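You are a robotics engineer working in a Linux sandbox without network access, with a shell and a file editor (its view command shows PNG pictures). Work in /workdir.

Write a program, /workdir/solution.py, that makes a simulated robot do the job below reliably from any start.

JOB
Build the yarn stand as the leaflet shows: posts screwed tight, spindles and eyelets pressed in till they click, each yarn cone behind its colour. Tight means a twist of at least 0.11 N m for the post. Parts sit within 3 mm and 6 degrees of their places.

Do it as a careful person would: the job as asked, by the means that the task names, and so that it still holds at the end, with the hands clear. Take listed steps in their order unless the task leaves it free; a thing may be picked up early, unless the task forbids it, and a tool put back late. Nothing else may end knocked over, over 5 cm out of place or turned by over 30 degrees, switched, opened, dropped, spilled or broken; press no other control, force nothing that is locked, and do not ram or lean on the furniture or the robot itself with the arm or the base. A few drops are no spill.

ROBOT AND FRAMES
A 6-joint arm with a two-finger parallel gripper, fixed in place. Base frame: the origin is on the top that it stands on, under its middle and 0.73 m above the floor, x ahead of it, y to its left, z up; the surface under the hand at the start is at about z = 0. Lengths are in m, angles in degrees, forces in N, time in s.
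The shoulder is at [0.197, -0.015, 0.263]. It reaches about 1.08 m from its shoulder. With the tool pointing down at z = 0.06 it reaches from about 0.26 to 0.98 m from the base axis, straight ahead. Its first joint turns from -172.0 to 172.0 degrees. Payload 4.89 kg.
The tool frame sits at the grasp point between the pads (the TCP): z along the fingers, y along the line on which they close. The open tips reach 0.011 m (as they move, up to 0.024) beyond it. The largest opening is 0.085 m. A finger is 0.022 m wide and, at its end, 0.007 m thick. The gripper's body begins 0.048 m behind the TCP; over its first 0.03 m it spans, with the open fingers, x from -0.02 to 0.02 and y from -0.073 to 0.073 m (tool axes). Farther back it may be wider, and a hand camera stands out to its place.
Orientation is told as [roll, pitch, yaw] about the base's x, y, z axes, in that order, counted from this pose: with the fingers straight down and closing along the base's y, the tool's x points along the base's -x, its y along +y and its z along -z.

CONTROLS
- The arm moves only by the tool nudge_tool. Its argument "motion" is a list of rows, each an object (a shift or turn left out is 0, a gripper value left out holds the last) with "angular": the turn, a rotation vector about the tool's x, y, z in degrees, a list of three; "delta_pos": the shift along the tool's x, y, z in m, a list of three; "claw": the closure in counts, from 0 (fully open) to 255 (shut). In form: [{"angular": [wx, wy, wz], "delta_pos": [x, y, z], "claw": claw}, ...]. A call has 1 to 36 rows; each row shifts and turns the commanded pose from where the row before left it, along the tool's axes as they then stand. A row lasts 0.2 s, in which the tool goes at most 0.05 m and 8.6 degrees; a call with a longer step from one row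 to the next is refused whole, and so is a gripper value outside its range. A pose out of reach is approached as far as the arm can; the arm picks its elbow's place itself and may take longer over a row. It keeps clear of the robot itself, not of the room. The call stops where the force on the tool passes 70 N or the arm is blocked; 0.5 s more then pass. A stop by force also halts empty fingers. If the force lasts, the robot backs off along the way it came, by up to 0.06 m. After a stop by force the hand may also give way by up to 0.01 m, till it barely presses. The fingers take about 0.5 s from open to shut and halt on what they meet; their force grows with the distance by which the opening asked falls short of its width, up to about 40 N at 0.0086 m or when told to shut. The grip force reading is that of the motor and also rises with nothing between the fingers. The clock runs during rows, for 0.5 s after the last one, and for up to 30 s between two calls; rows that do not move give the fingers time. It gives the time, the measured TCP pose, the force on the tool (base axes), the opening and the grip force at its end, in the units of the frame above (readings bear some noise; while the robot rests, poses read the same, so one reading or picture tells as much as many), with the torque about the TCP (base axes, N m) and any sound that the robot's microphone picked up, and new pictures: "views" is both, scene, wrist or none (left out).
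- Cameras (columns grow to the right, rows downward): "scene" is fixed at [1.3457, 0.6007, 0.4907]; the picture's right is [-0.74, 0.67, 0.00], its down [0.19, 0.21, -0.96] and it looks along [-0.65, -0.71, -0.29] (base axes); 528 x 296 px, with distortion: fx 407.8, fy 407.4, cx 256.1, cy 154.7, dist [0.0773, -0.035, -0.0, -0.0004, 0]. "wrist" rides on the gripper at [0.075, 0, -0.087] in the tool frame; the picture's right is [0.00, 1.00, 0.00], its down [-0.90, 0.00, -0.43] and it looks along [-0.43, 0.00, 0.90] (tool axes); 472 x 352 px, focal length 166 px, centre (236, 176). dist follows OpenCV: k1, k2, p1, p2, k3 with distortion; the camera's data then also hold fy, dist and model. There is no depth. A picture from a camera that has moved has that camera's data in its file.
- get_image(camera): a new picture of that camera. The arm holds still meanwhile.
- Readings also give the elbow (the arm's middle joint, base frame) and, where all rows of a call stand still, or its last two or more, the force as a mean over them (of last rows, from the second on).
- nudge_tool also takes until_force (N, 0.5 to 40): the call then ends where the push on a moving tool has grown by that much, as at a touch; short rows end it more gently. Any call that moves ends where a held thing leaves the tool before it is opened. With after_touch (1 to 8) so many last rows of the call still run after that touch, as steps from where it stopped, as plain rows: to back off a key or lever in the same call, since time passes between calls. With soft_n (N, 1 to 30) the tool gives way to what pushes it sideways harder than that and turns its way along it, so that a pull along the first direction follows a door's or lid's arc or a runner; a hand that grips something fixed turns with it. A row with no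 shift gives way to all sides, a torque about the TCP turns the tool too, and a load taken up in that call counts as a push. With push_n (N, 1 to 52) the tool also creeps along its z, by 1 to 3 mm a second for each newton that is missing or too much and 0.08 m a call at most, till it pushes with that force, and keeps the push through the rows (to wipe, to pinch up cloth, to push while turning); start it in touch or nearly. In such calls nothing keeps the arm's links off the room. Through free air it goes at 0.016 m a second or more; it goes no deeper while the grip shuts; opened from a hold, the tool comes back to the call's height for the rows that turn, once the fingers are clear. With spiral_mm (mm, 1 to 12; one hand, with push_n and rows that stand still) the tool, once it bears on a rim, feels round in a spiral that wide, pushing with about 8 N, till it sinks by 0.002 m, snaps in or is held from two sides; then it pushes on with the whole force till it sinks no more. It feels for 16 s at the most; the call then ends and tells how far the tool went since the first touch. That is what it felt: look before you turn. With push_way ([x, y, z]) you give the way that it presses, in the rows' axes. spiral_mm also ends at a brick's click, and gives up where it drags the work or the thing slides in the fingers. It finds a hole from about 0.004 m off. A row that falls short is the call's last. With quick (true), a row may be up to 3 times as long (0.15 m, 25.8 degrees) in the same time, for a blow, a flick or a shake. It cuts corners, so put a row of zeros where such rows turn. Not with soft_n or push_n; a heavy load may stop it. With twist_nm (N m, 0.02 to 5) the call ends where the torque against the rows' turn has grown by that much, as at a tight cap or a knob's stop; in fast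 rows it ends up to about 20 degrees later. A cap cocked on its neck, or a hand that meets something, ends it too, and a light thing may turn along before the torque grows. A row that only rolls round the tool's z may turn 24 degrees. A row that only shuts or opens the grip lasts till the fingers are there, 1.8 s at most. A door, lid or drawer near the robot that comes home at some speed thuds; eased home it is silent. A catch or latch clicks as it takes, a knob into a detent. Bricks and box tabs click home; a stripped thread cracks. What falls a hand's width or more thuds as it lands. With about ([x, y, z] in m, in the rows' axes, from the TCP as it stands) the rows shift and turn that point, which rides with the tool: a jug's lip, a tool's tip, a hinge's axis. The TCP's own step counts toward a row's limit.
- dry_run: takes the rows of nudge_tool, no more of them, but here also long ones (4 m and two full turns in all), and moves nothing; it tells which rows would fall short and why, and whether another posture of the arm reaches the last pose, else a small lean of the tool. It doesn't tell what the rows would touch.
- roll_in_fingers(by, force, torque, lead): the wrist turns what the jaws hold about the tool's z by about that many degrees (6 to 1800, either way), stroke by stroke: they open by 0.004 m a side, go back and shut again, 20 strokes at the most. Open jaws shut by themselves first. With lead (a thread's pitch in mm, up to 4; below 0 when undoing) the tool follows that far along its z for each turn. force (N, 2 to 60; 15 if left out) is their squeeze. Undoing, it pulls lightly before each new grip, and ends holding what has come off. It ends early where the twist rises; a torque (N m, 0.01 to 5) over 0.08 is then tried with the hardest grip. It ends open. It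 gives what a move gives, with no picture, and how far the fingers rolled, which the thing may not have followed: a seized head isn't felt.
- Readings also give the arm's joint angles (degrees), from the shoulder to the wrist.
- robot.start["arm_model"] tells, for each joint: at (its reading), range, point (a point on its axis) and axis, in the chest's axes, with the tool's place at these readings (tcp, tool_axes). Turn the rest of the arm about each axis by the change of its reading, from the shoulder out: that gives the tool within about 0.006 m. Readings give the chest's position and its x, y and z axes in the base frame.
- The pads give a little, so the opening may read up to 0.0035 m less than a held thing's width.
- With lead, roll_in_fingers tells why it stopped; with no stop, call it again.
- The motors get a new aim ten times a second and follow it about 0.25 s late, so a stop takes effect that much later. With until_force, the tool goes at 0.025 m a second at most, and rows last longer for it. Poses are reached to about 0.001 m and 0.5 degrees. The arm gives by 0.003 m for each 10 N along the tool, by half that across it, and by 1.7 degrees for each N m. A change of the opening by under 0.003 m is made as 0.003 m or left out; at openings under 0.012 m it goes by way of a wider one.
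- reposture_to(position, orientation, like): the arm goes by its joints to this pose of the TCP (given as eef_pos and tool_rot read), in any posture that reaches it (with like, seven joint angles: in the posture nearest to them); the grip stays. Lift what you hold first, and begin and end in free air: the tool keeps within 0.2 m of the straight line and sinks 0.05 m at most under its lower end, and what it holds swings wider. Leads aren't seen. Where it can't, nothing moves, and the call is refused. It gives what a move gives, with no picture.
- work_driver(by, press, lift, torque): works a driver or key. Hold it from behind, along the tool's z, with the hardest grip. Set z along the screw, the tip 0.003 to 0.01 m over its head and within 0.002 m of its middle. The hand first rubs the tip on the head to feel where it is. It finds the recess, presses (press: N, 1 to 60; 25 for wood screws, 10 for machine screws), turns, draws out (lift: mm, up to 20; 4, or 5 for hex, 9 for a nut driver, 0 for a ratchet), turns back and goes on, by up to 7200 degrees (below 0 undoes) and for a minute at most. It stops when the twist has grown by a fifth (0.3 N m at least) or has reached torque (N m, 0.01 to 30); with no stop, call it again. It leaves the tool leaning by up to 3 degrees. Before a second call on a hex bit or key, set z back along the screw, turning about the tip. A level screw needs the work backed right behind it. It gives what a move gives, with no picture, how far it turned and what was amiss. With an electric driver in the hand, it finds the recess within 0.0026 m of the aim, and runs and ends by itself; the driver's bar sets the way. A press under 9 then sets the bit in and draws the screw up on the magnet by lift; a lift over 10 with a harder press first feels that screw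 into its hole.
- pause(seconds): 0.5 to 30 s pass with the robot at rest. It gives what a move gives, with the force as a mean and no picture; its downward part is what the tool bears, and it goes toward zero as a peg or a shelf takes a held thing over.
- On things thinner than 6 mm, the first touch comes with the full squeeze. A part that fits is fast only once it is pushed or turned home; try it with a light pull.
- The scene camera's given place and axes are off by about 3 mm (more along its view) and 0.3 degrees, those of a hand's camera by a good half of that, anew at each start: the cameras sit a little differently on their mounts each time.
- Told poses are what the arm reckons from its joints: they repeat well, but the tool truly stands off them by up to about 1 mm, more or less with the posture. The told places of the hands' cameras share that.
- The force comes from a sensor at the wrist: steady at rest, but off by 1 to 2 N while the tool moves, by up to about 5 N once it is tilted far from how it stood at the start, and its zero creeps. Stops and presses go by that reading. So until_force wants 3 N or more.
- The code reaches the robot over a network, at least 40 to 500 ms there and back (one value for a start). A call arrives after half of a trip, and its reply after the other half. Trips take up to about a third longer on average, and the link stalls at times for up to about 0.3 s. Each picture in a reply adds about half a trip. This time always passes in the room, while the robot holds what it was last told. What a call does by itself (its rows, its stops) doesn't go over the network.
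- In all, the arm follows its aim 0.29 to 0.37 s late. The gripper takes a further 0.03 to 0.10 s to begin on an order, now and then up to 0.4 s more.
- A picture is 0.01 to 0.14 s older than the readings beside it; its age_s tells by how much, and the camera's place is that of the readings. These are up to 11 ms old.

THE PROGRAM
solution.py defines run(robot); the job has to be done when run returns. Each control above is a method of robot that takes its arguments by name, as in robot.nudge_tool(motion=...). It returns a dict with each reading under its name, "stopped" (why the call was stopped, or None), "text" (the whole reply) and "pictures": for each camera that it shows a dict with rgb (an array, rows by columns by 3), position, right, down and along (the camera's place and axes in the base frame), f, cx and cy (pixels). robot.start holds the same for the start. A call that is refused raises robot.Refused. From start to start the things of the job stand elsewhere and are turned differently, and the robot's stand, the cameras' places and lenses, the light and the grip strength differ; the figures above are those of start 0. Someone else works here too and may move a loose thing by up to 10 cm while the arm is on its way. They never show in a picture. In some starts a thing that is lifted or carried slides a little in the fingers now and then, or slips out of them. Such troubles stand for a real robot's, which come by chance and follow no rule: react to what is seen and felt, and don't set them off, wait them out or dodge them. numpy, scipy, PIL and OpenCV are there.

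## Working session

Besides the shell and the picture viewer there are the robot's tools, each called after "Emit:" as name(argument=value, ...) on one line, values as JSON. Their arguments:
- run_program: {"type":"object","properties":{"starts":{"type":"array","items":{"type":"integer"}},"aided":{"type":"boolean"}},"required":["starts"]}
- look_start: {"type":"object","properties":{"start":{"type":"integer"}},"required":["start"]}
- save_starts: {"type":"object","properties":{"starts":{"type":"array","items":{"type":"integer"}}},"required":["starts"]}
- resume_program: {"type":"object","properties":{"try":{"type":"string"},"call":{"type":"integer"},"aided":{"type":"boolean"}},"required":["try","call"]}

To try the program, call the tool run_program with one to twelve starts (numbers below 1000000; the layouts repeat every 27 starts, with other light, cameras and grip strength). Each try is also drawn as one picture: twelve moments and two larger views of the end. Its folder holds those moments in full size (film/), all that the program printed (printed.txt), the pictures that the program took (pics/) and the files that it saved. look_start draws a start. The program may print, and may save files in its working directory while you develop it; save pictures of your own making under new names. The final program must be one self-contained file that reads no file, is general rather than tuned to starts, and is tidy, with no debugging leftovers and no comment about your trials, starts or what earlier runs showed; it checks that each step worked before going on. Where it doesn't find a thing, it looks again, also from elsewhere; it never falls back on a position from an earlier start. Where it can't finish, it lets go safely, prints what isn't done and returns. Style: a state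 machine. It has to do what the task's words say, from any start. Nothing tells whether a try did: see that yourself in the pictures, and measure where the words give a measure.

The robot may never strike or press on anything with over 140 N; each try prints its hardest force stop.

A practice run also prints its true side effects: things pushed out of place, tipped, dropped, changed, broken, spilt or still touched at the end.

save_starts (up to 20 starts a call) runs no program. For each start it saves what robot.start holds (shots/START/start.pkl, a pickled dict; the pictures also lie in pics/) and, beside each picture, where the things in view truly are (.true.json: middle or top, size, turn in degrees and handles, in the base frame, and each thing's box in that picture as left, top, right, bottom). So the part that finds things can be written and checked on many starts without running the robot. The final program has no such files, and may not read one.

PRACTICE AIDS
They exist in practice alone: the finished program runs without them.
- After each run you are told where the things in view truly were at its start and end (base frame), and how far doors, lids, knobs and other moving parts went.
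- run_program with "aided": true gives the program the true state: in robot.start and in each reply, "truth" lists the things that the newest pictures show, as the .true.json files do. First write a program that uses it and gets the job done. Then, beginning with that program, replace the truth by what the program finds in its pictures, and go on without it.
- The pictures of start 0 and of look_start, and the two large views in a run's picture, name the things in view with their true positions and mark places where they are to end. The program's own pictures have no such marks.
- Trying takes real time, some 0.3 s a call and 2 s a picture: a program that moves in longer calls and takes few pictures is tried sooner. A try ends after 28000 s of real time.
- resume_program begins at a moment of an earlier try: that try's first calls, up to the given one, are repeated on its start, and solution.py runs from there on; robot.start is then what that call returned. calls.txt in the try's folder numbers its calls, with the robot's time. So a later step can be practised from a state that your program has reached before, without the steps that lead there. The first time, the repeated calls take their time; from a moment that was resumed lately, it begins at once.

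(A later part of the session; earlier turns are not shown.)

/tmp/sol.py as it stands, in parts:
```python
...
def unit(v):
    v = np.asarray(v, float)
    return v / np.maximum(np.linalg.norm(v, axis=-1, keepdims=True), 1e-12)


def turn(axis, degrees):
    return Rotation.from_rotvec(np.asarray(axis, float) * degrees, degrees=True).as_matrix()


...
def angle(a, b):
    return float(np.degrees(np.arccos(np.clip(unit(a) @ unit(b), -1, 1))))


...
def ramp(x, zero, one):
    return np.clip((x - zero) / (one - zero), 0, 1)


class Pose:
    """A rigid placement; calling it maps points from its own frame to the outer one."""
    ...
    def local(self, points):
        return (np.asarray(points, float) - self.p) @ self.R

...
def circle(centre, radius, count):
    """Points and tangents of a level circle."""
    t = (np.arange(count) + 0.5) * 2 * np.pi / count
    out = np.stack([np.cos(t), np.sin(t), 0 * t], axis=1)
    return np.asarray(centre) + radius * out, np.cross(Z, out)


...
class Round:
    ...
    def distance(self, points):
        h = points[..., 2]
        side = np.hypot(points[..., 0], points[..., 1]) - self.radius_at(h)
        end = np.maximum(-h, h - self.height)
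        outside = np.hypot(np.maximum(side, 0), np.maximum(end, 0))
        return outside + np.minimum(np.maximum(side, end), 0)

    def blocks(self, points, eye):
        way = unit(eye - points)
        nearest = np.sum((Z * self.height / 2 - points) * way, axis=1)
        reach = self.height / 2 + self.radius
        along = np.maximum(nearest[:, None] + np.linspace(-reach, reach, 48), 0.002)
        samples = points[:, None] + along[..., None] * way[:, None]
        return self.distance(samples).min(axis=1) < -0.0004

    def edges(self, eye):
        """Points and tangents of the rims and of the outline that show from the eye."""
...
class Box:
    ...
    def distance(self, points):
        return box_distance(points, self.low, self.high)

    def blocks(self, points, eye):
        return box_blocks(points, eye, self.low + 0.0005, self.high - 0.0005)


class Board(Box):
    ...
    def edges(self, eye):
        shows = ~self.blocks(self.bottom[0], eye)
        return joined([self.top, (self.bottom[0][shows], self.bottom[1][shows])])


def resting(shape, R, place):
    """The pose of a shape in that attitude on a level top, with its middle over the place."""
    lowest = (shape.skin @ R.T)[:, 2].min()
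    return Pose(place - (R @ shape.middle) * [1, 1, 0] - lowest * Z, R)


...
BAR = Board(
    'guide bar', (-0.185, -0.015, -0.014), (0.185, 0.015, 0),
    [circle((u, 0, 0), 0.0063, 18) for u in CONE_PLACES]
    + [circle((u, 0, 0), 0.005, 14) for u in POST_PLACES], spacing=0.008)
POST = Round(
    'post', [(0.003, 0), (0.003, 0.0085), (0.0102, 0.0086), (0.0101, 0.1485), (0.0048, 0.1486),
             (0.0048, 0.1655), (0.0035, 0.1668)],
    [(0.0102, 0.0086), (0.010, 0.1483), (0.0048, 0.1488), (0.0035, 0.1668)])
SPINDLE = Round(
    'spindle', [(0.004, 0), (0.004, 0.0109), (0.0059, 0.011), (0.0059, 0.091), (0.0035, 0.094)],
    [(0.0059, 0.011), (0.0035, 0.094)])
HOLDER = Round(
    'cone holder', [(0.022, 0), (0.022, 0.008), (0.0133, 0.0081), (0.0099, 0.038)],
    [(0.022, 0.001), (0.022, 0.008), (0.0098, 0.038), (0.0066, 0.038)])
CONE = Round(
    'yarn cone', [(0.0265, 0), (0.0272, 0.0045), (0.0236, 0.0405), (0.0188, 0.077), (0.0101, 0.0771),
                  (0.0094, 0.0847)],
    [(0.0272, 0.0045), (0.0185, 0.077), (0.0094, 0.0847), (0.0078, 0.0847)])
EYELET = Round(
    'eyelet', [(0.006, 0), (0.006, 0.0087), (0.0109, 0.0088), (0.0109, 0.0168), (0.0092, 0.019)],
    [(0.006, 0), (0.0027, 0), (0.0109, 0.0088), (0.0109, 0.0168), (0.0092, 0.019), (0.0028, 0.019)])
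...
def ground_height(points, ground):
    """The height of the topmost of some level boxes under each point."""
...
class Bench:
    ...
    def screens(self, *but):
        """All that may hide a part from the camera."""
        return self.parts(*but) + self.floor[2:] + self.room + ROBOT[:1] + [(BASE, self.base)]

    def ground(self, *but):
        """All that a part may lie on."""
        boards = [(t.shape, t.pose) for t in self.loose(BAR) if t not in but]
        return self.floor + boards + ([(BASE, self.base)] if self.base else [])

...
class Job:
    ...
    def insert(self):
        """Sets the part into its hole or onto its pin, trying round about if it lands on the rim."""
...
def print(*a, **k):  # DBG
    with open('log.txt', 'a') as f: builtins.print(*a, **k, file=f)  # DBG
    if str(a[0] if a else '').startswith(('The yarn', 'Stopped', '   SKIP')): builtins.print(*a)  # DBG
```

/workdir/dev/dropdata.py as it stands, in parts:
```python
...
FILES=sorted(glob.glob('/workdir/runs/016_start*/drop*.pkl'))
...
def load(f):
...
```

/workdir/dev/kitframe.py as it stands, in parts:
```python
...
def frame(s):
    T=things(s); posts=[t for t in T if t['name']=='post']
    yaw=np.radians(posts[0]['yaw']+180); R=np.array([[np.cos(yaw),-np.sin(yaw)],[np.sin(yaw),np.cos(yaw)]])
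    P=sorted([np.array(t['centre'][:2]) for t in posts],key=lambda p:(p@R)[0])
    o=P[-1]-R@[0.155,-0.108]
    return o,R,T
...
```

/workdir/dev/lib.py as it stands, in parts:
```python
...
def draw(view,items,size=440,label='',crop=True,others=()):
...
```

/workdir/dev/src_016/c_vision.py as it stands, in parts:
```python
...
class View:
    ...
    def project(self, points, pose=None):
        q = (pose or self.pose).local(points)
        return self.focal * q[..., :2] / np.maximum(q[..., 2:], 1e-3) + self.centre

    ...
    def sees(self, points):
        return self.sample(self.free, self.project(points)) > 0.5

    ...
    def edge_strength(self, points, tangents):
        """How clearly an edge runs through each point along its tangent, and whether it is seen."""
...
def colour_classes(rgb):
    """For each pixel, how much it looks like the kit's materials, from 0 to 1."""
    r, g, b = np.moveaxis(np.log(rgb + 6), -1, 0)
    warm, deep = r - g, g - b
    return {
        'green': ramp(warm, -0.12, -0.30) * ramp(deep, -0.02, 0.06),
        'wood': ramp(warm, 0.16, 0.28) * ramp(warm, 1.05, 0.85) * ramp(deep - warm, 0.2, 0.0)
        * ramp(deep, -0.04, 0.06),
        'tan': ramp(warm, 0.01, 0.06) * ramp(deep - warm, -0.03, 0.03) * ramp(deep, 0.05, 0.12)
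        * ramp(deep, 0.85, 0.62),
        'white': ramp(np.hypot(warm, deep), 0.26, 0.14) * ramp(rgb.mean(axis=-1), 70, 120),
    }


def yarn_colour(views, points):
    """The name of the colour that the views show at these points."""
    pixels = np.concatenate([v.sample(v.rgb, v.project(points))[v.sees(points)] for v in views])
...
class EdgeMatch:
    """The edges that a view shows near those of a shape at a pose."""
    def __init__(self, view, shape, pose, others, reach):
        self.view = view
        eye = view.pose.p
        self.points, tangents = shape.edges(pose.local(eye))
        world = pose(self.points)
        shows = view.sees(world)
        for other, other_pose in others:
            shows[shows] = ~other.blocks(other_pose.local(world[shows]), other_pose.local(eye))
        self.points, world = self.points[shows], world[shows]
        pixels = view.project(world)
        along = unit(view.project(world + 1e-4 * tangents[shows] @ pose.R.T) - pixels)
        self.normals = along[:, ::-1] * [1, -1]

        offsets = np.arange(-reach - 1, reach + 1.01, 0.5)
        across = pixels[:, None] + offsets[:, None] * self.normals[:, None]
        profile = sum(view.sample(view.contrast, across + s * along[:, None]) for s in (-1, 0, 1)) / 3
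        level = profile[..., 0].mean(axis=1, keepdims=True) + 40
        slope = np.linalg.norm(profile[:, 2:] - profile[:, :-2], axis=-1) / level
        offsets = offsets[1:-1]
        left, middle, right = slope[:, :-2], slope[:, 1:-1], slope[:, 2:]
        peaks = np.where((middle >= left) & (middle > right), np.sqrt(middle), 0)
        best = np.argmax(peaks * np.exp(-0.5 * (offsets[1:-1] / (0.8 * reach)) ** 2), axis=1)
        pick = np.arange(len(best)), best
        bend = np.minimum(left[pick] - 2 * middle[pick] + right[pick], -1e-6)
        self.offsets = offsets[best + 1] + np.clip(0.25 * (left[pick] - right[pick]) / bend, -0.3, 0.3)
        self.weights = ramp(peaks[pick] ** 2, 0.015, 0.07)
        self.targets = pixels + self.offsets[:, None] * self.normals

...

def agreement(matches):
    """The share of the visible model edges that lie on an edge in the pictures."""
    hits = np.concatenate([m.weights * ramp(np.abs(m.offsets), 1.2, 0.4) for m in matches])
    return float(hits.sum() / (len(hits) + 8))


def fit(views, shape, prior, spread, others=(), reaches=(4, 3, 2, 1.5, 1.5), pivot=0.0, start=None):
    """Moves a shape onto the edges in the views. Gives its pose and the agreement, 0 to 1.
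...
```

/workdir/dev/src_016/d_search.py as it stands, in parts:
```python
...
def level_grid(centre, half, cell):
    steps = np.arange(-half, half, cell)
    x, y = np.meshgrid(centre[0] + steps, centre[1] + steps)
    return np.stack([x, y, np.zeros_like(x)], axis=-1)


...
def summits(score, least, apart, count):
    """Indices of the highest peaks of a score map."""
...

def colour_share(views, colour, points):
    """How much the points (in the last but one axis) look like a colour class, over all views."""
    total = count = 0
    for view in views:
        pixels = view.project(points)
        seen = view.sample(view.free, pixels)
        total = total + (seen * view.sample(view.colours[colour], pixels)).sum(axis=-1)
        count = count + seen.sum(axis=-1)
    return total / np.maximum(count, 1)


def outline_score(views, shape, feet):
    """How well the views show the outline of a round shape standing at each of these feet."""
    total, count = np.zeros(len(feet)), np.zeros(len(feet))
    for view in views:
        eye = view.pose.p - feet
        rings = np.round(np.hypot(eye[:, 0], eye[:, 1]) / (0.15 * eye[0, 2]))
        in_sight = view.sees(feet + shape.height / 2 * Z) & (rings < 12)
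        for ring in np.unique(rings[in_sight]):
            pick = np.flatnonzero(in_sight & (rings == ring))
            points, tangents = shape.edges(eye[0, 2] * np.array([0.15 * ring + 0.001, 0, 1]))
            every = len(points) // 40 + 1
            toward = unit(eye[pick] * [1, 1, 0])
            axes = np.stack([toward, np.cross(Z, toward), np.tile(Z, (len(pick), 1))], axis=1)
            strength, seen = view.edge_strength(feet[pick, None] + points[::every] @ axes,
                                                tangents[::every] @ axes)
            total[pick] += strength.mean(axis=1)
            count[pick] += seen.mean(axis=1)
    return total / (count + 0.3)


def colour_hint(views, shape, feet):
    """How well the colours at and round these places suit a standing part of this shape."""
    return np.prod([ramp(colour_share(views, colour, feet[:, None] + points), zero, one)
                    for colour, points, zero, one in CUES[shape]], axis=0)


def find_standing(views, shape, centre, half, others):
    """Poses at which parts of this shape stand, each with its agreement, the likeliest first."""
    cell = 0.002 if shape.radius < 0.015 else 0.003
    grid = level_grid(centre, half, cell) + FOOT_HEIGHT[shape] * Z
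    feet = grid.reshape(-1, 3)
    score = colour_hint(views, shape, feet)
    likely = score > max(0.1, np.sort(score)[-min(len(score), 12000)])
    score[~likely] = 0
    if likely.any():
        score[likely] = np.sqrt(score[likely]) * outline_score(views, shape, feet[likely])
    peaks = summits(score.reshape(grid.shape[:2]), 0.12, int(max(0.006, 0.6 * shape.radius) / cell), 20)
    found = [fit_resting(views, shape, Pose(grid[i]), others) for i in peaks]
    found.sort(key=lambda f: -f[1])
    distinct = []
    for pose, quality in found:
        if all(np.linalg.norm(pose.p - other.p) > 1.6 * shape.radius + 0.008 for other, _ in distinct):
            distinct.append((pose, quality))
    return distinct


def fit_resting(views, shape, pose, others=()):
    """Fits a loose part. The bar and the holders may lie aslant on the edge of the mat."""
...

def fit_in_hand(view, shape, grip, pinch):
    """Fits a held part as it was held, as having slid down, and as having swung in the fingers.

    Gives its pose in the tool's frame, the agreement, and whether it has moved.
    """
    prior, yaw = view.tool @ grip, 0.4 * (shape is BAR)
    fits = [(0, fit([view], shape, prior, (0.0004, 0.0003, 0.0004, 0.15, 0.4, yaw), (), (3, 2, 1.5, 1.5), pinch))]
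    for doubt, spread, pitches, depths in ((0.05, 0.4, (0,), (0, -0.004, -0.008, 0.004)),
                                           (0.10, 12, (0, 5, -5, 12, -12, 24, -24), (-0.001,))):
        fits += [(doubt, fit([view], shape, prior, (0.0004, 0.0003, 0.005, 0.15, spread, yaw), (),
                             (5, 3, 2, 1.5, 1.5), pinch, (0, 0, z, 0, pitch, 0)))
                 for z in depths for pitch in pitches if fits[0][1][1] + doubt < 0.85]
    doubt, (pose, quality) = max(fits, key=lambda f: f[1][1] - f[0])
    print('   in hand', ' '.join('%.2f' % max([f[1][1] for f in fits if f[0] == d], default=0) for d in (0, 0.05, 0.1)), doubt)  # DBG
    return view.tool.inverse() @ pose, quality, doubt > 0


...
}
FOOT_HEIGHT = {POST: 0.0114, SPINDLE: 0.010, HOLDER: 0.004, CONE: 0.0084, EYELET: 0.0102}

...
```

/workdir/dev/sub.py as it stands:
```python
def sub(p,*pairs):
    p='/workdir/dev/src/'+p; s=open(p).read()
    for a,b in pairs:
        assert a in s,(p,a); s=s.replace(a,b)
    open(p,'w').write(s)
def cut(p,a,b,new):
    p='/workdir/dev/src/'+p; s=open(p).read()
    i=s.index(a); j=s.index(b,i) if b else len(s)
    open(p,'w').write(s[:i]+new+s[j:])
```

```bash
cd /workdir/dev; cat > /tmp/e1.py <<'EOF'
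import sys; sys.path.insert(0,'/workdir/dev')
from sub import *
sub('c_vision.py',
("""        'white': ramp(np.hypot(warm, deep), 0.26, 0.14) * ramp(rgb.mean(axis=-1), 70, 120),
""","""        'white': ramp(np.hypot(warm, deep), 0.26, 0.14) * ramp(rgb.mean(axis=-1), 70, 120),
        'metal': ramp(np.hypot(warm, deep), 0.20, 0.08) * ramp(rgb.mean(axis=-1), 50, 90),
        'red': ramp(warm, 0.7, 0.95) * ramp(deep, 0.2, 0.05),
        'yellow': ramp(deep, 0.55, 0.8) * ramp(warm, 0.6, 0.4),
        'black': ramp(rgb.mean(axis=-1), 80, 55) * ramp(np.hypot(warm, deep), 0.5, 0.3),
"""),
("""        shows = view.sees(world)
        for other, other_pose in others:
            shows[shows] = ~other.blocks(other_pose.local(world[shows]), other_pose.local(eye))
""","""        shows = view.sees(world)
        in_picture = shows.sum()
        for other, other_pose in others:
            shows[shows] = ~other.blocks(other_pose.local(world[shows]), other_pose.local(eye))
        self.hidden = in_picture - shows.sum()
"""),
("""def agreement(matches):
    \"\"\"The share of the visible model edges that lie on an edge in the pictures.\"\"\"
    hits = np.concatenate([m.weights * ramp(np.abs(m.offsets), 1.2, 0.4) for m in matches])
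    return float(hits.sum() / (len(hits) + 8))
""","""def agreement(matches, doubt=0.0):
    \"\"\"The share of the model's edges that lie on an edge in the pictures; hidden ones count by doubt.\"\"\"
    hits = np.concatenate([m.weights * ramp(np.abs(m.offsets), 1.2, 0.4) for m in matches])
    return float(hits.sum() / (len(hits) + 8 + doubt * sum(m.hidden for m in matches)))


def proof(views, shape, pose, others):
    \"\"\"How surely the views show a shape at a pose.\"\"\"
    return agreement([EdgeMatch(v, shape, pose, others, 1.5) for v in views], 0.4)
"""))
cut('d_search.py','def outline_score','def colour_hint','''def facing(view, places):
    """For each place, the rows x, y and z of a level frame whose x points towards the camera."""
    toward = unit((view.pose.p - places) * [1, 1, 0])
    return np.stack([toward, np.cross(Z, toward), np.tile(Z, (len(places), 1))], axis=1)


def outline_score(views, shape, places, rest=Pose()):
    """How well the views show the outline of a round shape at each place, posed so in the facing frame."""
    total, count = np.zeros(len(places)), np.zeros(len(places))
    for view in views:
        eye = view.pose.p - places
        rings = np.round(np.hypot(eye[:, 0], eye[:, 1]) / (0.15 * eye[0, 2]))
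        in_sight = view.sees(places + rest(shape.middle)[2] * Z) & (rings < 12)
        for ring in np.unique(rings[in_sight]):
            pick = np.flatnonzero(in_sight & (rings == ring))
            points, tangents = shape.edges(rest.local(eye[0, 2] * np.array([0.15 * ring + 0.001, 0, 1])))
            every, axes = len(points) // 40 + 1, facing(view, places[pick])
            strength, seen = view.edge_strength(places[pick, None] + rest(points[::every]) @ axes,
                                                tangents[::every] @ rest.R.T @ axes)
            total[pick] += strength.mean(axis=1)
            count[pick] += seen.mean(axis=1)
    return total / (count + 0.3)


''')
sub('d_search.py',
("""    found = [fit_resting(views, shape, Pose(grid[i]), others) for i in peaks]
    found.sort(key=lambda f: -f[1])
    distinct = []
    for pose, quality in found:
        if all(np.linalg.norm(pose.p - other.p) > 1.6 * shape.radius + 0.008 for other, _ in distinct):
            distinct.append((pose, quality))
    return distinct
""","""    poses = [fit_resting(views, shape, Pose(grid[i]), others)[0] for i in peaks]
    return distinct(shape, [(pose, proof(views, shape, pose, others)) for pose in poses])


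def distinct(shape, found):
    \"\"\"The poses, each with its agreement, that are not crowded out by a likelier one.\"\"\"
    kept = []
    for pose, quality in sorted(found, key=lambda f: -f[1]):
        if all(shape.distance(other.local(pose(shape.middle))) > 0.7 * shape.radius for other, _ in kept):
            kept.append((pose, quality))
    return kept


def find_fallen(view, shape, colour, centre, half, ground):
    \"\"\"Rough poses in which a round part may have come to rest on the ground, as one view shows them.\"\"\"
    cell = 0.002 if shape.radius < 0.015 else 0.003
    grid = level_grid(centre, half, cell)
    places = grid.reshape(-1, 3)
    places[:, 2] = ground_height(places, ground)
    core = circle(min(shape.radius, 0.015) * Z, 0.4 * shape.radius, 6)[0]
    hint = ramp(colour_share([view], colour, places[:, None] + core), 0.2, 0.6)
    hint *= np.max([view.edge_strength(places[:, None] + rim, along)[0].max(axis=1)
                    for rim, along in [circle(core[0, 2] * Z, r * shape.radius, 16) for r in (0.7, 1)]], axis=0)
    likely = np.flatnonzero(hint > max(0.15, np.sort(hint)[-5000]))
    step = np.degrees(0.007 / np.hypot(shape.height / 2, shape.radius))
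    rests = [resting(shape, turn(Z, heading) @ turn(Y, lean), np.zeros(3)) for lean in RESTS[shape]
             for heading in (np.arange(0, 360, step) if lean % 180 else [0])]
    scores = np.zeros((len(rests), len(places)), np.float32)
    for score, rest in zip(scores, rests):
        spine = rest(np.outer(np.linspace(0.2, 0.8, 5), shape.height * Z)) @ facing(view, places[likely])
        tint = ramp(colour_share([view], colour, places[likely, None] + spine), 0, 0.6) if shape is not EYELET else 1
        score[likely] = outline_score([view], shape, places[likely], rest) * tint
    peaks = summits(scores.max(axis=0).reshape(grid.shape[:2]), 0.12, int(0.012 / cell), 12)
    return [Pose(places[k], facing(view, places[[k]])[0].T) @ rests[np.argmax(scores[:, k])]
            for k in (np.ravel_multi_index(i, grid.shape[:2]) for i in peaks)]
"""),
("FOOT_HEIGHT =","""# The angles to the upright at which the axis of a part may come to rest.
RESTS = {POST: (90,), SPINDLE: (90,), HOLDER: (0, 112, 180), CONE: (0, 96.5), EYELET: (0, 63, 90, 180)}
MATERIAL = {POST: 'tan', SPINDLE: 'metal', HOLDER: 'green', EYELET: 'white'}
FOOT_HEIGHT ="""))
EOF
python /tmp/e1.py; cat > t_find.py <<'EOF'
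from dropdata import *
ims=[]
for f in FILES:
    d,shape,views,b=load(f)
    if shape is BAR or (sys.argv[1:] and not any(a==d['name'] or a==shape.name.split()[-1] for a in sys.argv[1:])): continue
    if not d['true']: continue
    c=np.array(d['true']['centre']); v=views[0]
    if not v.sees(c[None])[0]: print(d['name'],'unseen'); continue
    if (d['true'].get('tilt') or 0)<10 and shape in (POST,SPINDLE): continue
    t=time.time()
    ps=find_fallen(v,shape,d['colour'] or MATERIAL[shape],d['at'],0.2,b.ground())
    t=time.time()-t
    qs=[fit([v],shape,p,(.003,.003,.003,4,4,0),b.screens(),pivot=shape.height/2) for p in ps]
    off=[np.linalg.norm(v.project(p(shape.middle))-v.project(c)) for p,q in qs]
    print(d['name'].ljust(6),shape.name[:9].ljust(9),d['true'].get('tilt'),'%.1fs'%t,' '.join(('[%.2f]' if o<8 else '%.2f')%proof([v],shape,p,b.screens()) for (p,q),o in zip(qs,off)))
EOF
timeout 550 python t_find.py
```

```text
10.03  post      83 2.6s [0.50] 0.62 0.57 [0.52] 0.50 0.33 0.33 0.46 0.37 0.38 0.43 0.41
10.04  cone hold 111 0.3s [0.79] 0.34 0.34 0.32 0.23 0.34 0.22 0.25 0.16
10.05  cone hold 0 0.2s [0.80] 0.21 0.22 0.24 0.22 0.18 0.20 0.18
10.06  yarn cone 96 0.4s [0.78] [0.47] 0.42 0.34 0.42 0.44 0.32 0.36 0.34 0.29 0.34 0.27
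10.07  yarn cone 0 1.0s [0.67] 0.44 [0.48] 0.40 0.31 0.30 0.35 0.28 0.38 0.28 0.28 0.24
10.08  yarn cone 96 0.5s [0.78] 0.29 0.34 0.38 0.32 0.50 [0.42] [0.45] 0.28 0.26 0.37 0.31
10.09  yarn cone 0 1.6s [0.59] 0.45 0.38 0.00 0.19 0.41 [0.32] 0.33 0.00 0.28 0.04 0.42
10.11  spindle   101 1.6s [0.60] [0.63] 0.55 0.28 0.37 0.38 0.44 0.30 0.44 0.37 0.07 0.09
10.17 unseen
14.02  post      90 1.9s [0.87] 0.54 0.57 0.53 0.49 0.42 0.43 0.38 0.42 0.00 0.38 0.43
14.03  post      90 2.5s [0.86] 0.57 0.59 0.49 0.35 0.42 0.31 0.27 0.30 0.48 0.28 0.55
14.04  cone hold 0 0.3s [0.80] [0.48] 0.38 0.36 0.37 0.34 0.26 0.36 0.30 0.25 0.26 0.24
14.05  cone hold 111 0.2s [0.91] [0.41] [0.34] 0.29 0.35 [0.51] 0.37 0.12
14.06  yarn cone 0 0.6s [0.83] [0.46] 0.42 0.39 0.51 0.36 0.28 0.48 0.42 0.37 0.42 0.39
14.07  yarn cone 96 0.4s 0.77 0.34 0.35 0.24 0.37 0.40 0.31 0.21 0.24 0.32 0.21 0.39
14.08  yarn cone 68 1.5s [0.44] 0.23 0.61 0.50 0.43 0.67 0.40 0.26 0.62 [0.42] 0.62 0.23Traceback (most recent call last):
  File "/workdir/dev/t_find.py", line 11, in <module>
    ps=find_fallen(v,shape,d['colour'] or MATERIAL[shape],d['at'],0.2,b.ground())
  File "/tmp/sol.py", line 660, in find_fallen
    score[likely] = outline_score([view], shape, places[likely], rest) * tint
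                    ~~~~~~~~~~~~~^^^^^^^^^^^^^^^^^^^^^^^^^^^^^^^^^^^^^
  File "/tmp/sol.py", line 599, in outline_score
    rings = np.round(np.hypot(eye[:, 0], eye[:, 1]) / (0.15 * eye[0, 2]))
                                                              ~~~^^^^^^
IndexError: index 0 is out of bounds for axis 0 with size 0
```

```bash
cd /workdir/dev; cat > /tmp/e1.py <<'EOF'
import sys; sys.path.insert(0,'/workdir/dev')
from sub import *
sub('d_search.py',
("""    likely = np.flatnonzero(hint > max(0.15, np.sort(hint)[-5000]))
""","""    likely = best_of(hint)
"""),
("""    score = colour_hint(views, shape, feet)
    likely = score > max(0.1, np.sort(score)[-min(len(score), 12000)])
    score[~likely] = 0
    if likely.any():
        score[likely] = np.sqrt(score[likely]) * outline_score(views, shape, feet[likely])
""","""    hint, score = colour_hint(views, shape, feet), np.zeros(len(feet))
    likely = best_of(hint)
    score[likely] = np.sqrt(hint[likely]) * outline_score(views, shape, feet[likely])
"""),
("def colour_share(",'''def best_of(hint, count=12000):
    """Indices of the places that are worth a closer look; one at the least."""
    return np.argsort(-hint)[:np.clip(np.sum(hint > 0.12), 1, count)]


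def colour_share('''))
EOF
python /tmp/e1.py; timeout 570 python t_find.py | tail -n +16
```

```text
14.08  yarn cone 68 3.0s [0.44] 0.23 0.61 0.61 0.50 0.24 0.43 0.67 0.38 0.39 0.22 0.42
14.12  spindle   90 3.3s 0.43 0.58 0.64 [0.41] 0.47 0.25 [0.56] 0.41 0.18 0.46 0.50 0.04
14.13  spindle   42 3.2s 0.25 [0.40] 0.15 0.35 0.25 0.31 0.21 0.28 0.32 0.31 0.29 0.47
14.14  eyelet    0 1.9s [0.68] 0.65 0.72 0.54 0.51 0.73 0.75 0.68 0.76 0.45 0.74 0.66
2.02   post      85 2.0s 0.90 [0.47] 0.41 0.53 0.54 0.39 0.35 0.46 0.53 0.44 0.42 0.39
2.04   cone hold 29 0.4s 0.72 0.42 0.63 [0.50] 0.39 0.60 0.40 0.30 0.48 0.50 0.36 0.39
2.05   cone hold 0 0.3s [0.44] [0.63] 0.73 0.35 0.37 0.37 0.34 0.50 0.34 0.43 0.24 0.60
2.06   yarn cone 84 0.4s [0.45] 0.50 0.36 0.40 0.44 0.40 0.35 0.36 0.32 0.23 0.30 0.39
2.07   yarn cone 0 1.0s 0.58 [0.71] 0.41 0.38 0.33 [0.39] 0.39 0.24 0.25 0.25 0.33 0.27
2.08   yarn cone 0 0.3s [0.71] [0.42] 0.35 0.47 [0.33] 0.27 0.29 0.44 0.43 0.30 0.28 0.24
2.09   yarn cone 0 2.0s [0.68] 0.41 [0.35] 0.36 0.37 0.37 0.39 0.37 0.43 0.31 0.36 0.44
2.10   spindle   90 3.2s [0.40] 0.31 0.53 0.41 0.58 0.45 0.36 0.56 0.34 0.39 0.41 0.41
2.12   spindle   11 3.3s 0.52 0.48 0.38 0.15 0.33 0.27 0.20 0.34 0.32 0.13 0.38 0.43
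2.13   spindle   90 3.3s [0.72] [0.66] [0.61] 0.58 0.50 0.56 0.45 0.53 0.49 0.40 0.00 0.00
2.14   eyelet    180 1.6s 0.72 [0.62] 0.47 0.50 0.48 0.52 0.34 0.39 0.45 0.52 0.24 0.24
21.04  cone hold 0 0.3s 0.86 0.61 [0.79] 0.47 0.60 0.46 0.43 0.40 0.34 0.24 0.43 0.27
21.05  cone hold 0 0.2s [0.82] 0.45 0.38 0.36 [0.47] 0.38 0.31 0.27
21.06  yarn cone 0 0.4s [0.75] [0.49] [0.35] 0.43 0.35 [0.36] 0.32 0.40 0.36 0.31 0.23 0.30
21.07  yarn cone 0 1.3s [0.89] [0.62] 0.58 0.17 0.24 0.03 0.47 0.49 0.55 [0.52] 0.00 0.43
21.08  yarn cone 78 0.5s [0.47] 0.32 0.44 0.46 [0.42] 0.47 0.35 0.51 0.35 0.42 0.30 0.37
21.09  yarn cone 96 1.5s [0.75] 0.66 0.06 0.63 0.60 0.46 0.71 0.07 [0.42] 0.00 0.56 0.41
21.12  spindle   94 3.2s 0.39 0.46 0.39 0.47 0.41 0.32 0.39 0.46 0.42 0.27 0.40 0.36
21.14  eyelet    0 1.5s [0.68] 0.64 0.64 0.58 0.52 0.40 0.46 0.30 0.22 0.18 0.57 0.22
23.02  post      90 1.5s [0.74] [0.68] 0.56 0.41 0.38 0.42 0.36 0.32 0.41 0.35 0.28 0.34
23.03  post      89 2.1s [0.85] 0.48 [0.49] 0.39 0.39 0.36 0.20 [0.34] 0.41 0.46 0.37 0.36
23.14  eyelet    180 1.6s 0.70 [0.60] 0.63 0.54 0.64 0.54 0.45 0.39 0.55 0.48 0.52 0.41
23.15  eyelet    63 1.8s 0.60 0.68 [0.64] 0.52 0.66 0.57 0.38 0.36 0.35 0.54 0.42 0.52
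23.16  eyelet    180 1.3s [0.76] 0.41 0.45 0.61 0.36 0.40 0.49 0.39 0.41 0.64 0.38 0.58
6.02   post      90 2.2s [0.80] 0.52 0.57 0.49 0.52 0.38 0.37 0.43 0.46 0.30 0.36 0.31
6.04   cone hold 18 0.3s 0.47 [0.48] [0.41] 0.51 0.39 0.34 0.53 0.41 0.32 [0.40] 0.20 0.22
6.05   cone hold 0 0.2s [0.89] 0.49 0.49 [0.48] 0.31 [0.32] 0.27 0.31 0.22 0.22
6.06   yarn cone 0 0.5s [0.75] 0.45 0.44 [0.47] 0.52 0.42 0.45 0.41 0.44 0.38 0.25 0.41
6.07   yarn cone 96 1.3s 0.32 0.41 0.32 0.53 0.53 0.33 0.00 0.51 0.30 [0.49] 0.13 0.31
6.08   yarn cone 96 0.5s [0.76] 0.49 0.54 0.46 0.43 [0.41] 0.46 0.39 0.43 0.60 [0.39] 0.44
6.09   yarn cone 0 1.6s 0.35 0.06 0.21 0.40 0.35 0.42 0.00 [0.58] 0.30 0.35 0.10 0.25
6.10   spindle   104 3.3s 0.35 0.34 0.47 0.35 0.32 0.51 0.35 0.29 0.27 0.39 0.39 0.35
6.11   spindle   99 3.2s 0.66 [0.38] 0.34 [0.40] 0.63 0.36 0.61 0.30 0.35 0.46 0.40 0.34
6.12   spindle   104 3.1s 0.50 0.19 0.40 0.33 0.56 0.24 0.40 0.33 0.47 0.34 0.15 [0.53]
6.13   spindle   90 3.3s 0.42 [0.53] 0.49 0.46 0.39 0.09 0.12 0.54 0.42 0.42 0.53 0.53
6.14   eyelet    90 1.6s 0.71 0.51 0.54 0.76 0.57 0.66 0.43 0.53 0.48 0.59 0.61 0.28
```

```bash
cd /workdir/dev; cat > t_find.py <<'EOF'
from dropdata import *
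ims=[]
for f in FILES:
    n=f.split('start')[1].replace('/drop','.')[:-4]
    if n not in sys.argv[1:]: continue
    d,shape,views,b=load(f)
    v=views[0]
    ps=find_fallen(v,shape,d['colour'] or MATERIAL[shape],d['at'],0.2,b.ground())
    qs=[fit([v],shape,p,(.003,.003,.003,4,4,0),b.screens(),pivot=shape.height/2)[0] for p in ps]
    qs=distinct(shape,[(p,proof([v],shape,p,b.screens())) for p in qs])[:6]
    im=draw(v,[(shape,p) for p,q in qs],size=700,label=n,crop=False)
    s=700/472
    for p,q in qs: cv2.putText(im,'%.0f'%(q*100),tuple(((v.project(p(shape.middle))-v.size/2)*s+350+[12,0]).astype(int)),0,0.45,(0,255,255),1)
    ims.append(im[89:-89-100])
cv2.imwrite('v.png',tile(ims,2))
EOF
python t_find.py 14.12 2.10 21.12 6.13 6.07 14.08 6.14 23.15
```

```text
(no output)
```

View /workdir/dev/v.png

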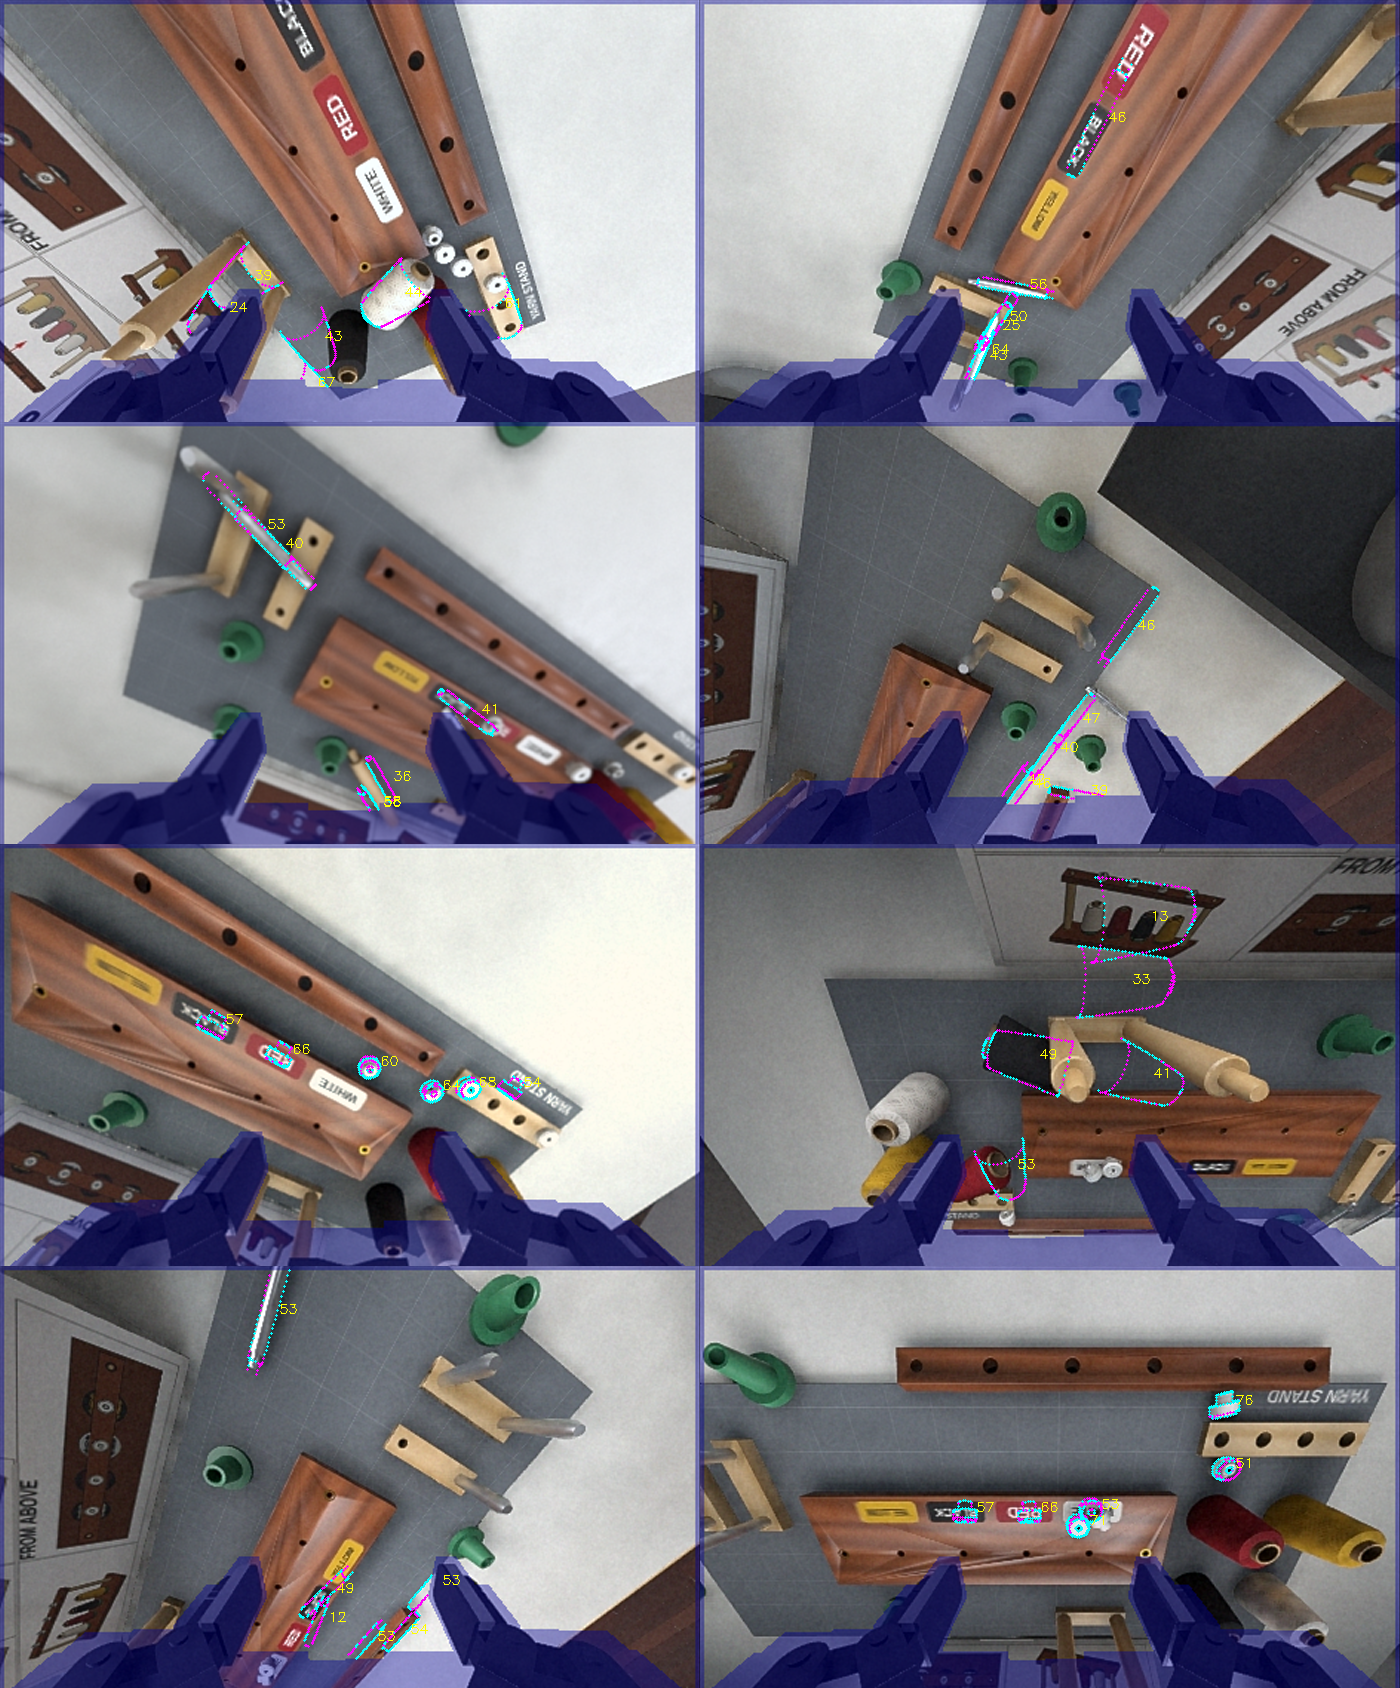

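```bash
cd /workdir/dev; cat > /tmp/e1.py <<'EOF'
import sys; sys.path.insert(0,'/workdir/dev')
from sub import *
sub('d_search.py',
("def fit_in_hand(",'''def fit_fallen(views, shape, pose, others):
    """Fits a part as the first view shows it, at any height and slant, and either way round."""
    middle = pose(shape.middle)
    ray = unit(views[0].pose.p - middle)
    side = unit(np.cross(pose.axis + 1e-3 * X, ray))
    spread, pivot = (0.005, 0.005, 0.005, 10, 10, 0), shape.height / 2

    def fitted(centre, R, reaches):
        start = Pose(centre - R @ shape.middle, R)
        pose = fit(views, shape, start, spread, others, reaches, pivot)[0]
        return pose, proof(views, shape, pose, others)

    starts = product((0, 0.009, 0.018, -0.009), (0, 16, -16, 34, -34))
    found = [fitted(middle + rise * ray / ray[2], turn(side, tilt) @ pose.R, (5, 3, 2)) for rise, tilt in starts]
    best = max(found, key=lambda f: f[1])[0]
    return max((fitted(best(shape.middle + slide * Z), best.R @ turn(X, flip), (4, 3, 2, 1.5, 1.5))
                for flip in (0, 180) for slide in np.array([0, 0.06, -0.06]) * shape.height), key=lambda f: f[1])


def fit_in_hand('''))
EOF
python /tmp/e1.py; cat > t_close.py <<'EOF'
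from dropdata import *
from multiprocessing import Pool
def one(f):
    d,shape,views,b=load(f)
    if shape is BAR or not d['true'] or (sys.argv[1:] and not any(a==d['name'] or a==shape.name.split()[-1] for a in sys.argv[1:])): return
    if (d['true'].get('tilt') or 0)<10 and shape is not EYELET: return
    c=np.array(d['true']['centre']); vs=views[1:]+views[:1]; t=time.time(); found=[]
    scr=b.screens()
    for k in (0,1):
        order=[vs[k],vs[1-k],vs[2]]
        ps=find_fallen(vs[k],shape,d['colour'] or MATERIAL[shape],c+[.008,-.006,0],0.035,b.ground())[:2]
        found+=[fit_fallen(order,shape,p,scr) for p in ps]
    found.sort(key=lambda f:-f[1]); p,q=found[0]
    flip=Pose(p(shape.height*Z),p.R@turn(X,180)); flip=fit(vs,shape,flip,(.003,.003,.003,3,3,0),scr,pivot=shape.height/2)[0]
    print(d['name'].ljust(6),shape.name[:9].ljust(9),'%4.1fs'%(time.time()-t),'tilt',d['true'].get('tilt'),'%.0f'%angle(p.axis,Z),'err',np.round((p(shape.middle)-c)*1000,1),'q',' '.join('%.2f'%q for p,q in found),'flip %.2f'%proof(vs,shape,flip,scr),flush=True)
    return np.hstack([draw(v,[(shape,p)],size=170,label=d['name'],others=scr) for v in vs[:2]])
with Pool(2) as P: ims=[i for i in P.map(one,FILES,1) if i is not None]
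cv2.imwrite('v.png',tile(ims,4))
EOF
timeout 570 python t_close.py | sort -k2,3
```

```text
2.04   cone hold  4.8s tilt 29 155 err [-12.5   2.4 -26.7] q 0.74 0.49 0.43 0.35 flip 0.19
6.04   cone hold  4.7s tilt 18 18 err [-0.2 -0.3  0.6] q 0.87 0.79 0.43 0.39 flip 0.30
2.14   eyelet     7.6s tilt 180 179 err [-0.3  0.7 -1.1] q 0.72 0.72 0.51 0.47 flip 0.58
6.14   eyelet     8.2s tilt 90 3 err [-23.4  -5.3  -1.4] q 0.70 0.69 0.43 0.41 flip 0.53
6.02   post       4.2s tilt 90 89 err [ 0.1 -0.3 -0.4] q 0.76 0.75 0.70 0.69 flip 0.59
2.02   post       4.8s tilt 85 85 err [-0.6  1.  -1.1] q 0.74 0.74 0.74 0.74 flip 0.56
6.10   spindle    6.0s tilt 104 70 err [-0.8 -8.4  4.4] q 0.50 0.50 0.49 0.48 flip 0.55
2.10   spindle    6.2s tilt 90 90 err [-0.5  0.4 -0.1] q 0.53 0.53 0.52 0.50 flip 0.49
2.13   spindle    6.5s tilt 90 91 err [-0.2  0.2 -0.7] q 0.56 0.56 0.52 0.52 flip 0.52
2.12   spindle    6.6s tilt 11 143 err [ 38.2 -31.6 -56.6] q 0.43 0.32 0.27 0.20 flip 0.42
6.11   spindle    6.6s tilt 99 108 err [-3.7  0.9 -5.1] q 0.47 0.46 0.42 0.41 flip 0.44
6.12   spindle    6.6s tilt 104 101 err [-0.6 -1.1 -1.5] q 0.56 0.45 0.44 0.40 flip 0.51
6.13   spindle    7.4s tilt 90 91 err [ -1.3  -3.6 -10.5] q 0.57 0.52 0.48 0.45 flip 0.51
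2.06   yarn cone  6.9s tilt 84 85 err [-0.6  0.7  0.3] q 0.71 0.70 0.70 0.30 flip 0.28
6.07   yarn cone  6.6s tilt 96 95 err [ 0.1 -0.1  0.4] q 0.69 0.69 0.43 0.36 flip 0.47
6.08   yarn cone  7.4s tilt 96 95 err [-0.2  0.3 -1. ] q 0.80 0.80 0.41 0.37 flip 0.36
10.04  cone hold  5.4s tilt 111 112 err [-0.1 -0.7  0.2] q 0.80 0.80 0.33 0.28 flip 0.34
14.05  cone hold  7.1s tilt 111 112 err [-0.7  1.   0.6] q 0.88 0.88 0.29 0.26 flip 0.27
21.14  eyelet     7.5s tilt 0 2 err [ 1.2 -0.4  0. ] q 0.69 0.69 0.56 0.52 flip 0.55
23.14  eyelet     7.6s tilt 180 179 err [-0.  -0.2 -1. ] q 0.69 0.61 0.32 0.25 flip 0.57
10.17  eyelet     7.7s tilt 0 7 err [-0.2  0.4  0.3] q 0.59 0.59 0.49 0.44 flip 0.49
14.14  eyelet     8.1s tilt 0 2 err [-26.8 -10.8  -0.4] q 0.78 0.78 0.75 0.75 flip 0.62
23.15  eyelet     8.1s tilt 63 5 err [27.  24.1  2.8] q 0.78 0.78 0.73 0.59 flip 0.61
23.16  eyelet     8.4s tilt 180 178 err [ 0.1  0.2 -0.7] q 0.79 0.79 0.44 0.41 flip 0.65
10.03  post       5.3s tilt 83 83 err [ 0.4 -0.3  0. ] q 0.82 0.82 0.82 0.81 flip 0.55
14.02  post       6.3s tilt 90 90 err [-1.8  1.4 -0.5] q 0.86 0.86 0.86 0.76 flip 0.60
14.03  post       6.7s tilt 90 90 err [-0.9  0.5  0. ] q 0.86 0.86 0.86 0.75 flip 0.61
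23.02  post       7.9s tilt 90 90 err [-0.8 -0.7 -1.1] q 0.83 0.83 0.83 0.83 flip 0.55
23.03  post       8.4s tilt 89 89 err [ 0.1  0.3 -0.5] q 0.87 0.87 0.75 0.54 flip 0.54
10.11  spindle    6.6s tilt 101 101 err [-0.9  0.6  0.4] q 0.70 0.69 0.68 0.66 flip 0.65
21.12  spindle    6.6s tilt 94 61 err [  2.3  -5.2 -11.8] q 0.55 0.48 0.47 0.47 flip 0.56
14.12  spindle    6.8s tilt 90 92 err [-6.6 12.7  5.7] q 0.47 0.47 0.46 0.45 flip 0.45
14.13  spindle    7.1s tilt 42 86 err [-12.4  13.5 -32.9] q 0.45 0.39 0.39 0.38 flip 0.41
10.06  yarn cone  7.4s tilt 96 96 err [-0.8 -0.1 -0.2] q 0.81 0.81 0.32 0.29 flip 0.23
10.08  yarn cone  8.2s tilt 96 95 err [-0.2 -0.8 -0.6] q 0.75 0.74 0.39 0.31 flip 0.41
14.07  yarn cone  7.1s tilt 96 127 err [ 20.9 -37.6 -15. ] q 0.38 0.30 0.25 flip 0.18
14.08  yarn cone  9.5s tilt 68 68 err [-1.1  1.4  0.4] q 0.78 0.78 0.47 0.35 flip 0.29
21.08  yarn cone  7.4s tilt 78 78 err [ 0.3 -0.1  0.1] q 0.83 0.83 0.36 0.34 flip 0.27
21.09  yarn cone  7.2s tilt 96 95 err [ 0.6 -0.4 -0.2] q 0.80 0.80 0.41 0.37 flip 0.34
```

View /workdir/dev/v.png

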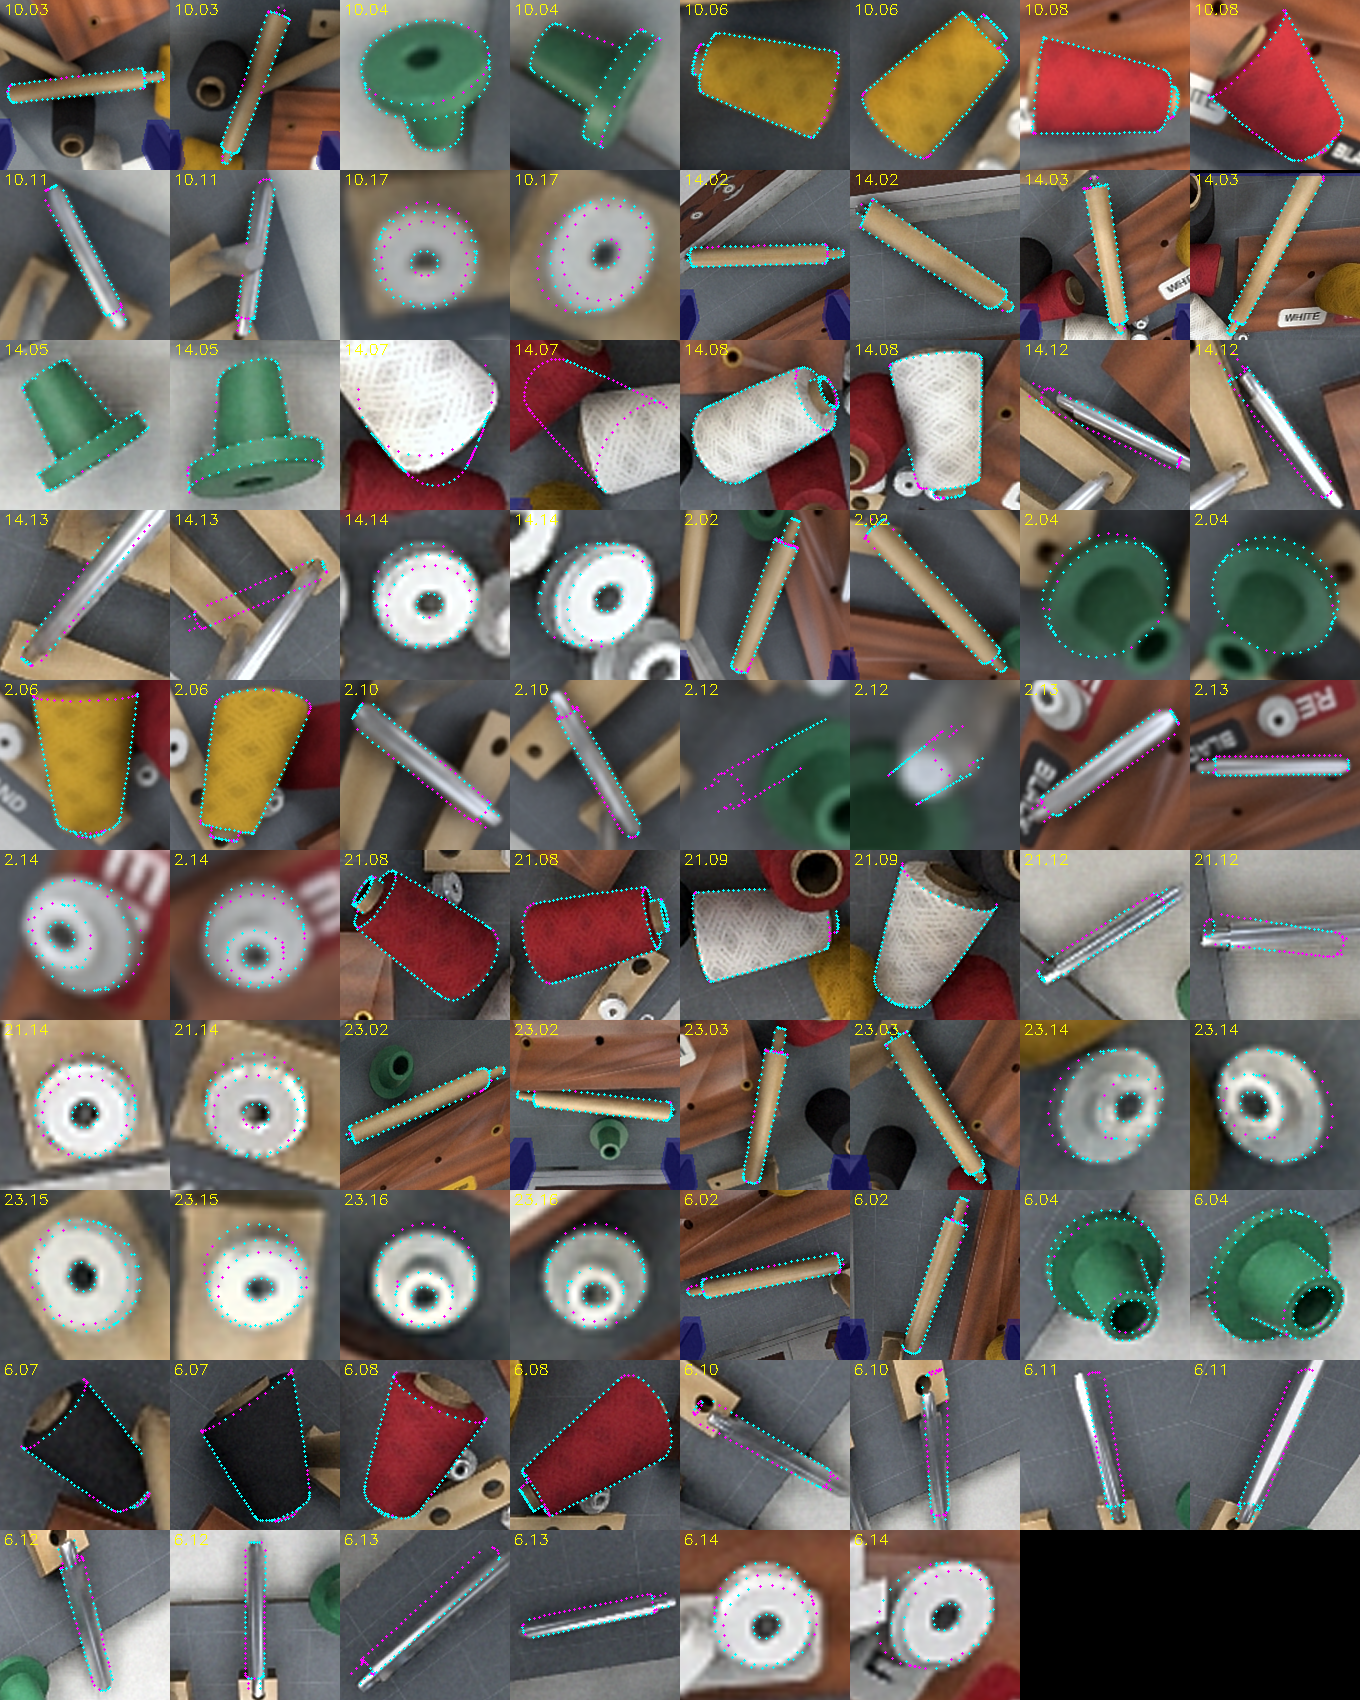

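```bash
cd /workdir/dev; cat > t_sp.py <<'EOF'
from dropdata import *
ims=[]
for f in FILES:
    n=f.split('start')[1].replace('/drop','.')[:-4]
    if n not in '10.11 14.12 2.10 21.12 6.10 6.11 6.13 2.13'.split(): continue
    d,shape,views,b=load(f); c=np.array(d['true']['centre'])
    for v in views[1:]:
        p=v.project(c); s=3.6; size=340
        M=np.array([[s,0,size/2-s*p[0]],[0,s,size/2-s*p[1]]])
        im=cv2.warpAffine(np.clip(v.rgb,0,255)[:,:,::-1].astype(np.uint8),M,(size,size),flags=cv2.INTER_CUBIC)
        cv2.circle(im,(size//2,size//2),int(s*v.focal*.0059/v.pose.local(c)[2]),(0,255,255),1)
        cv2.putText(im,n,(3,14),0,0.5,(0,255,255),1); ims.append(im)
cv2.imwrite('v.png',tile(ims,4))
EOF
python t_sp.py
```

```text
(no output)
```

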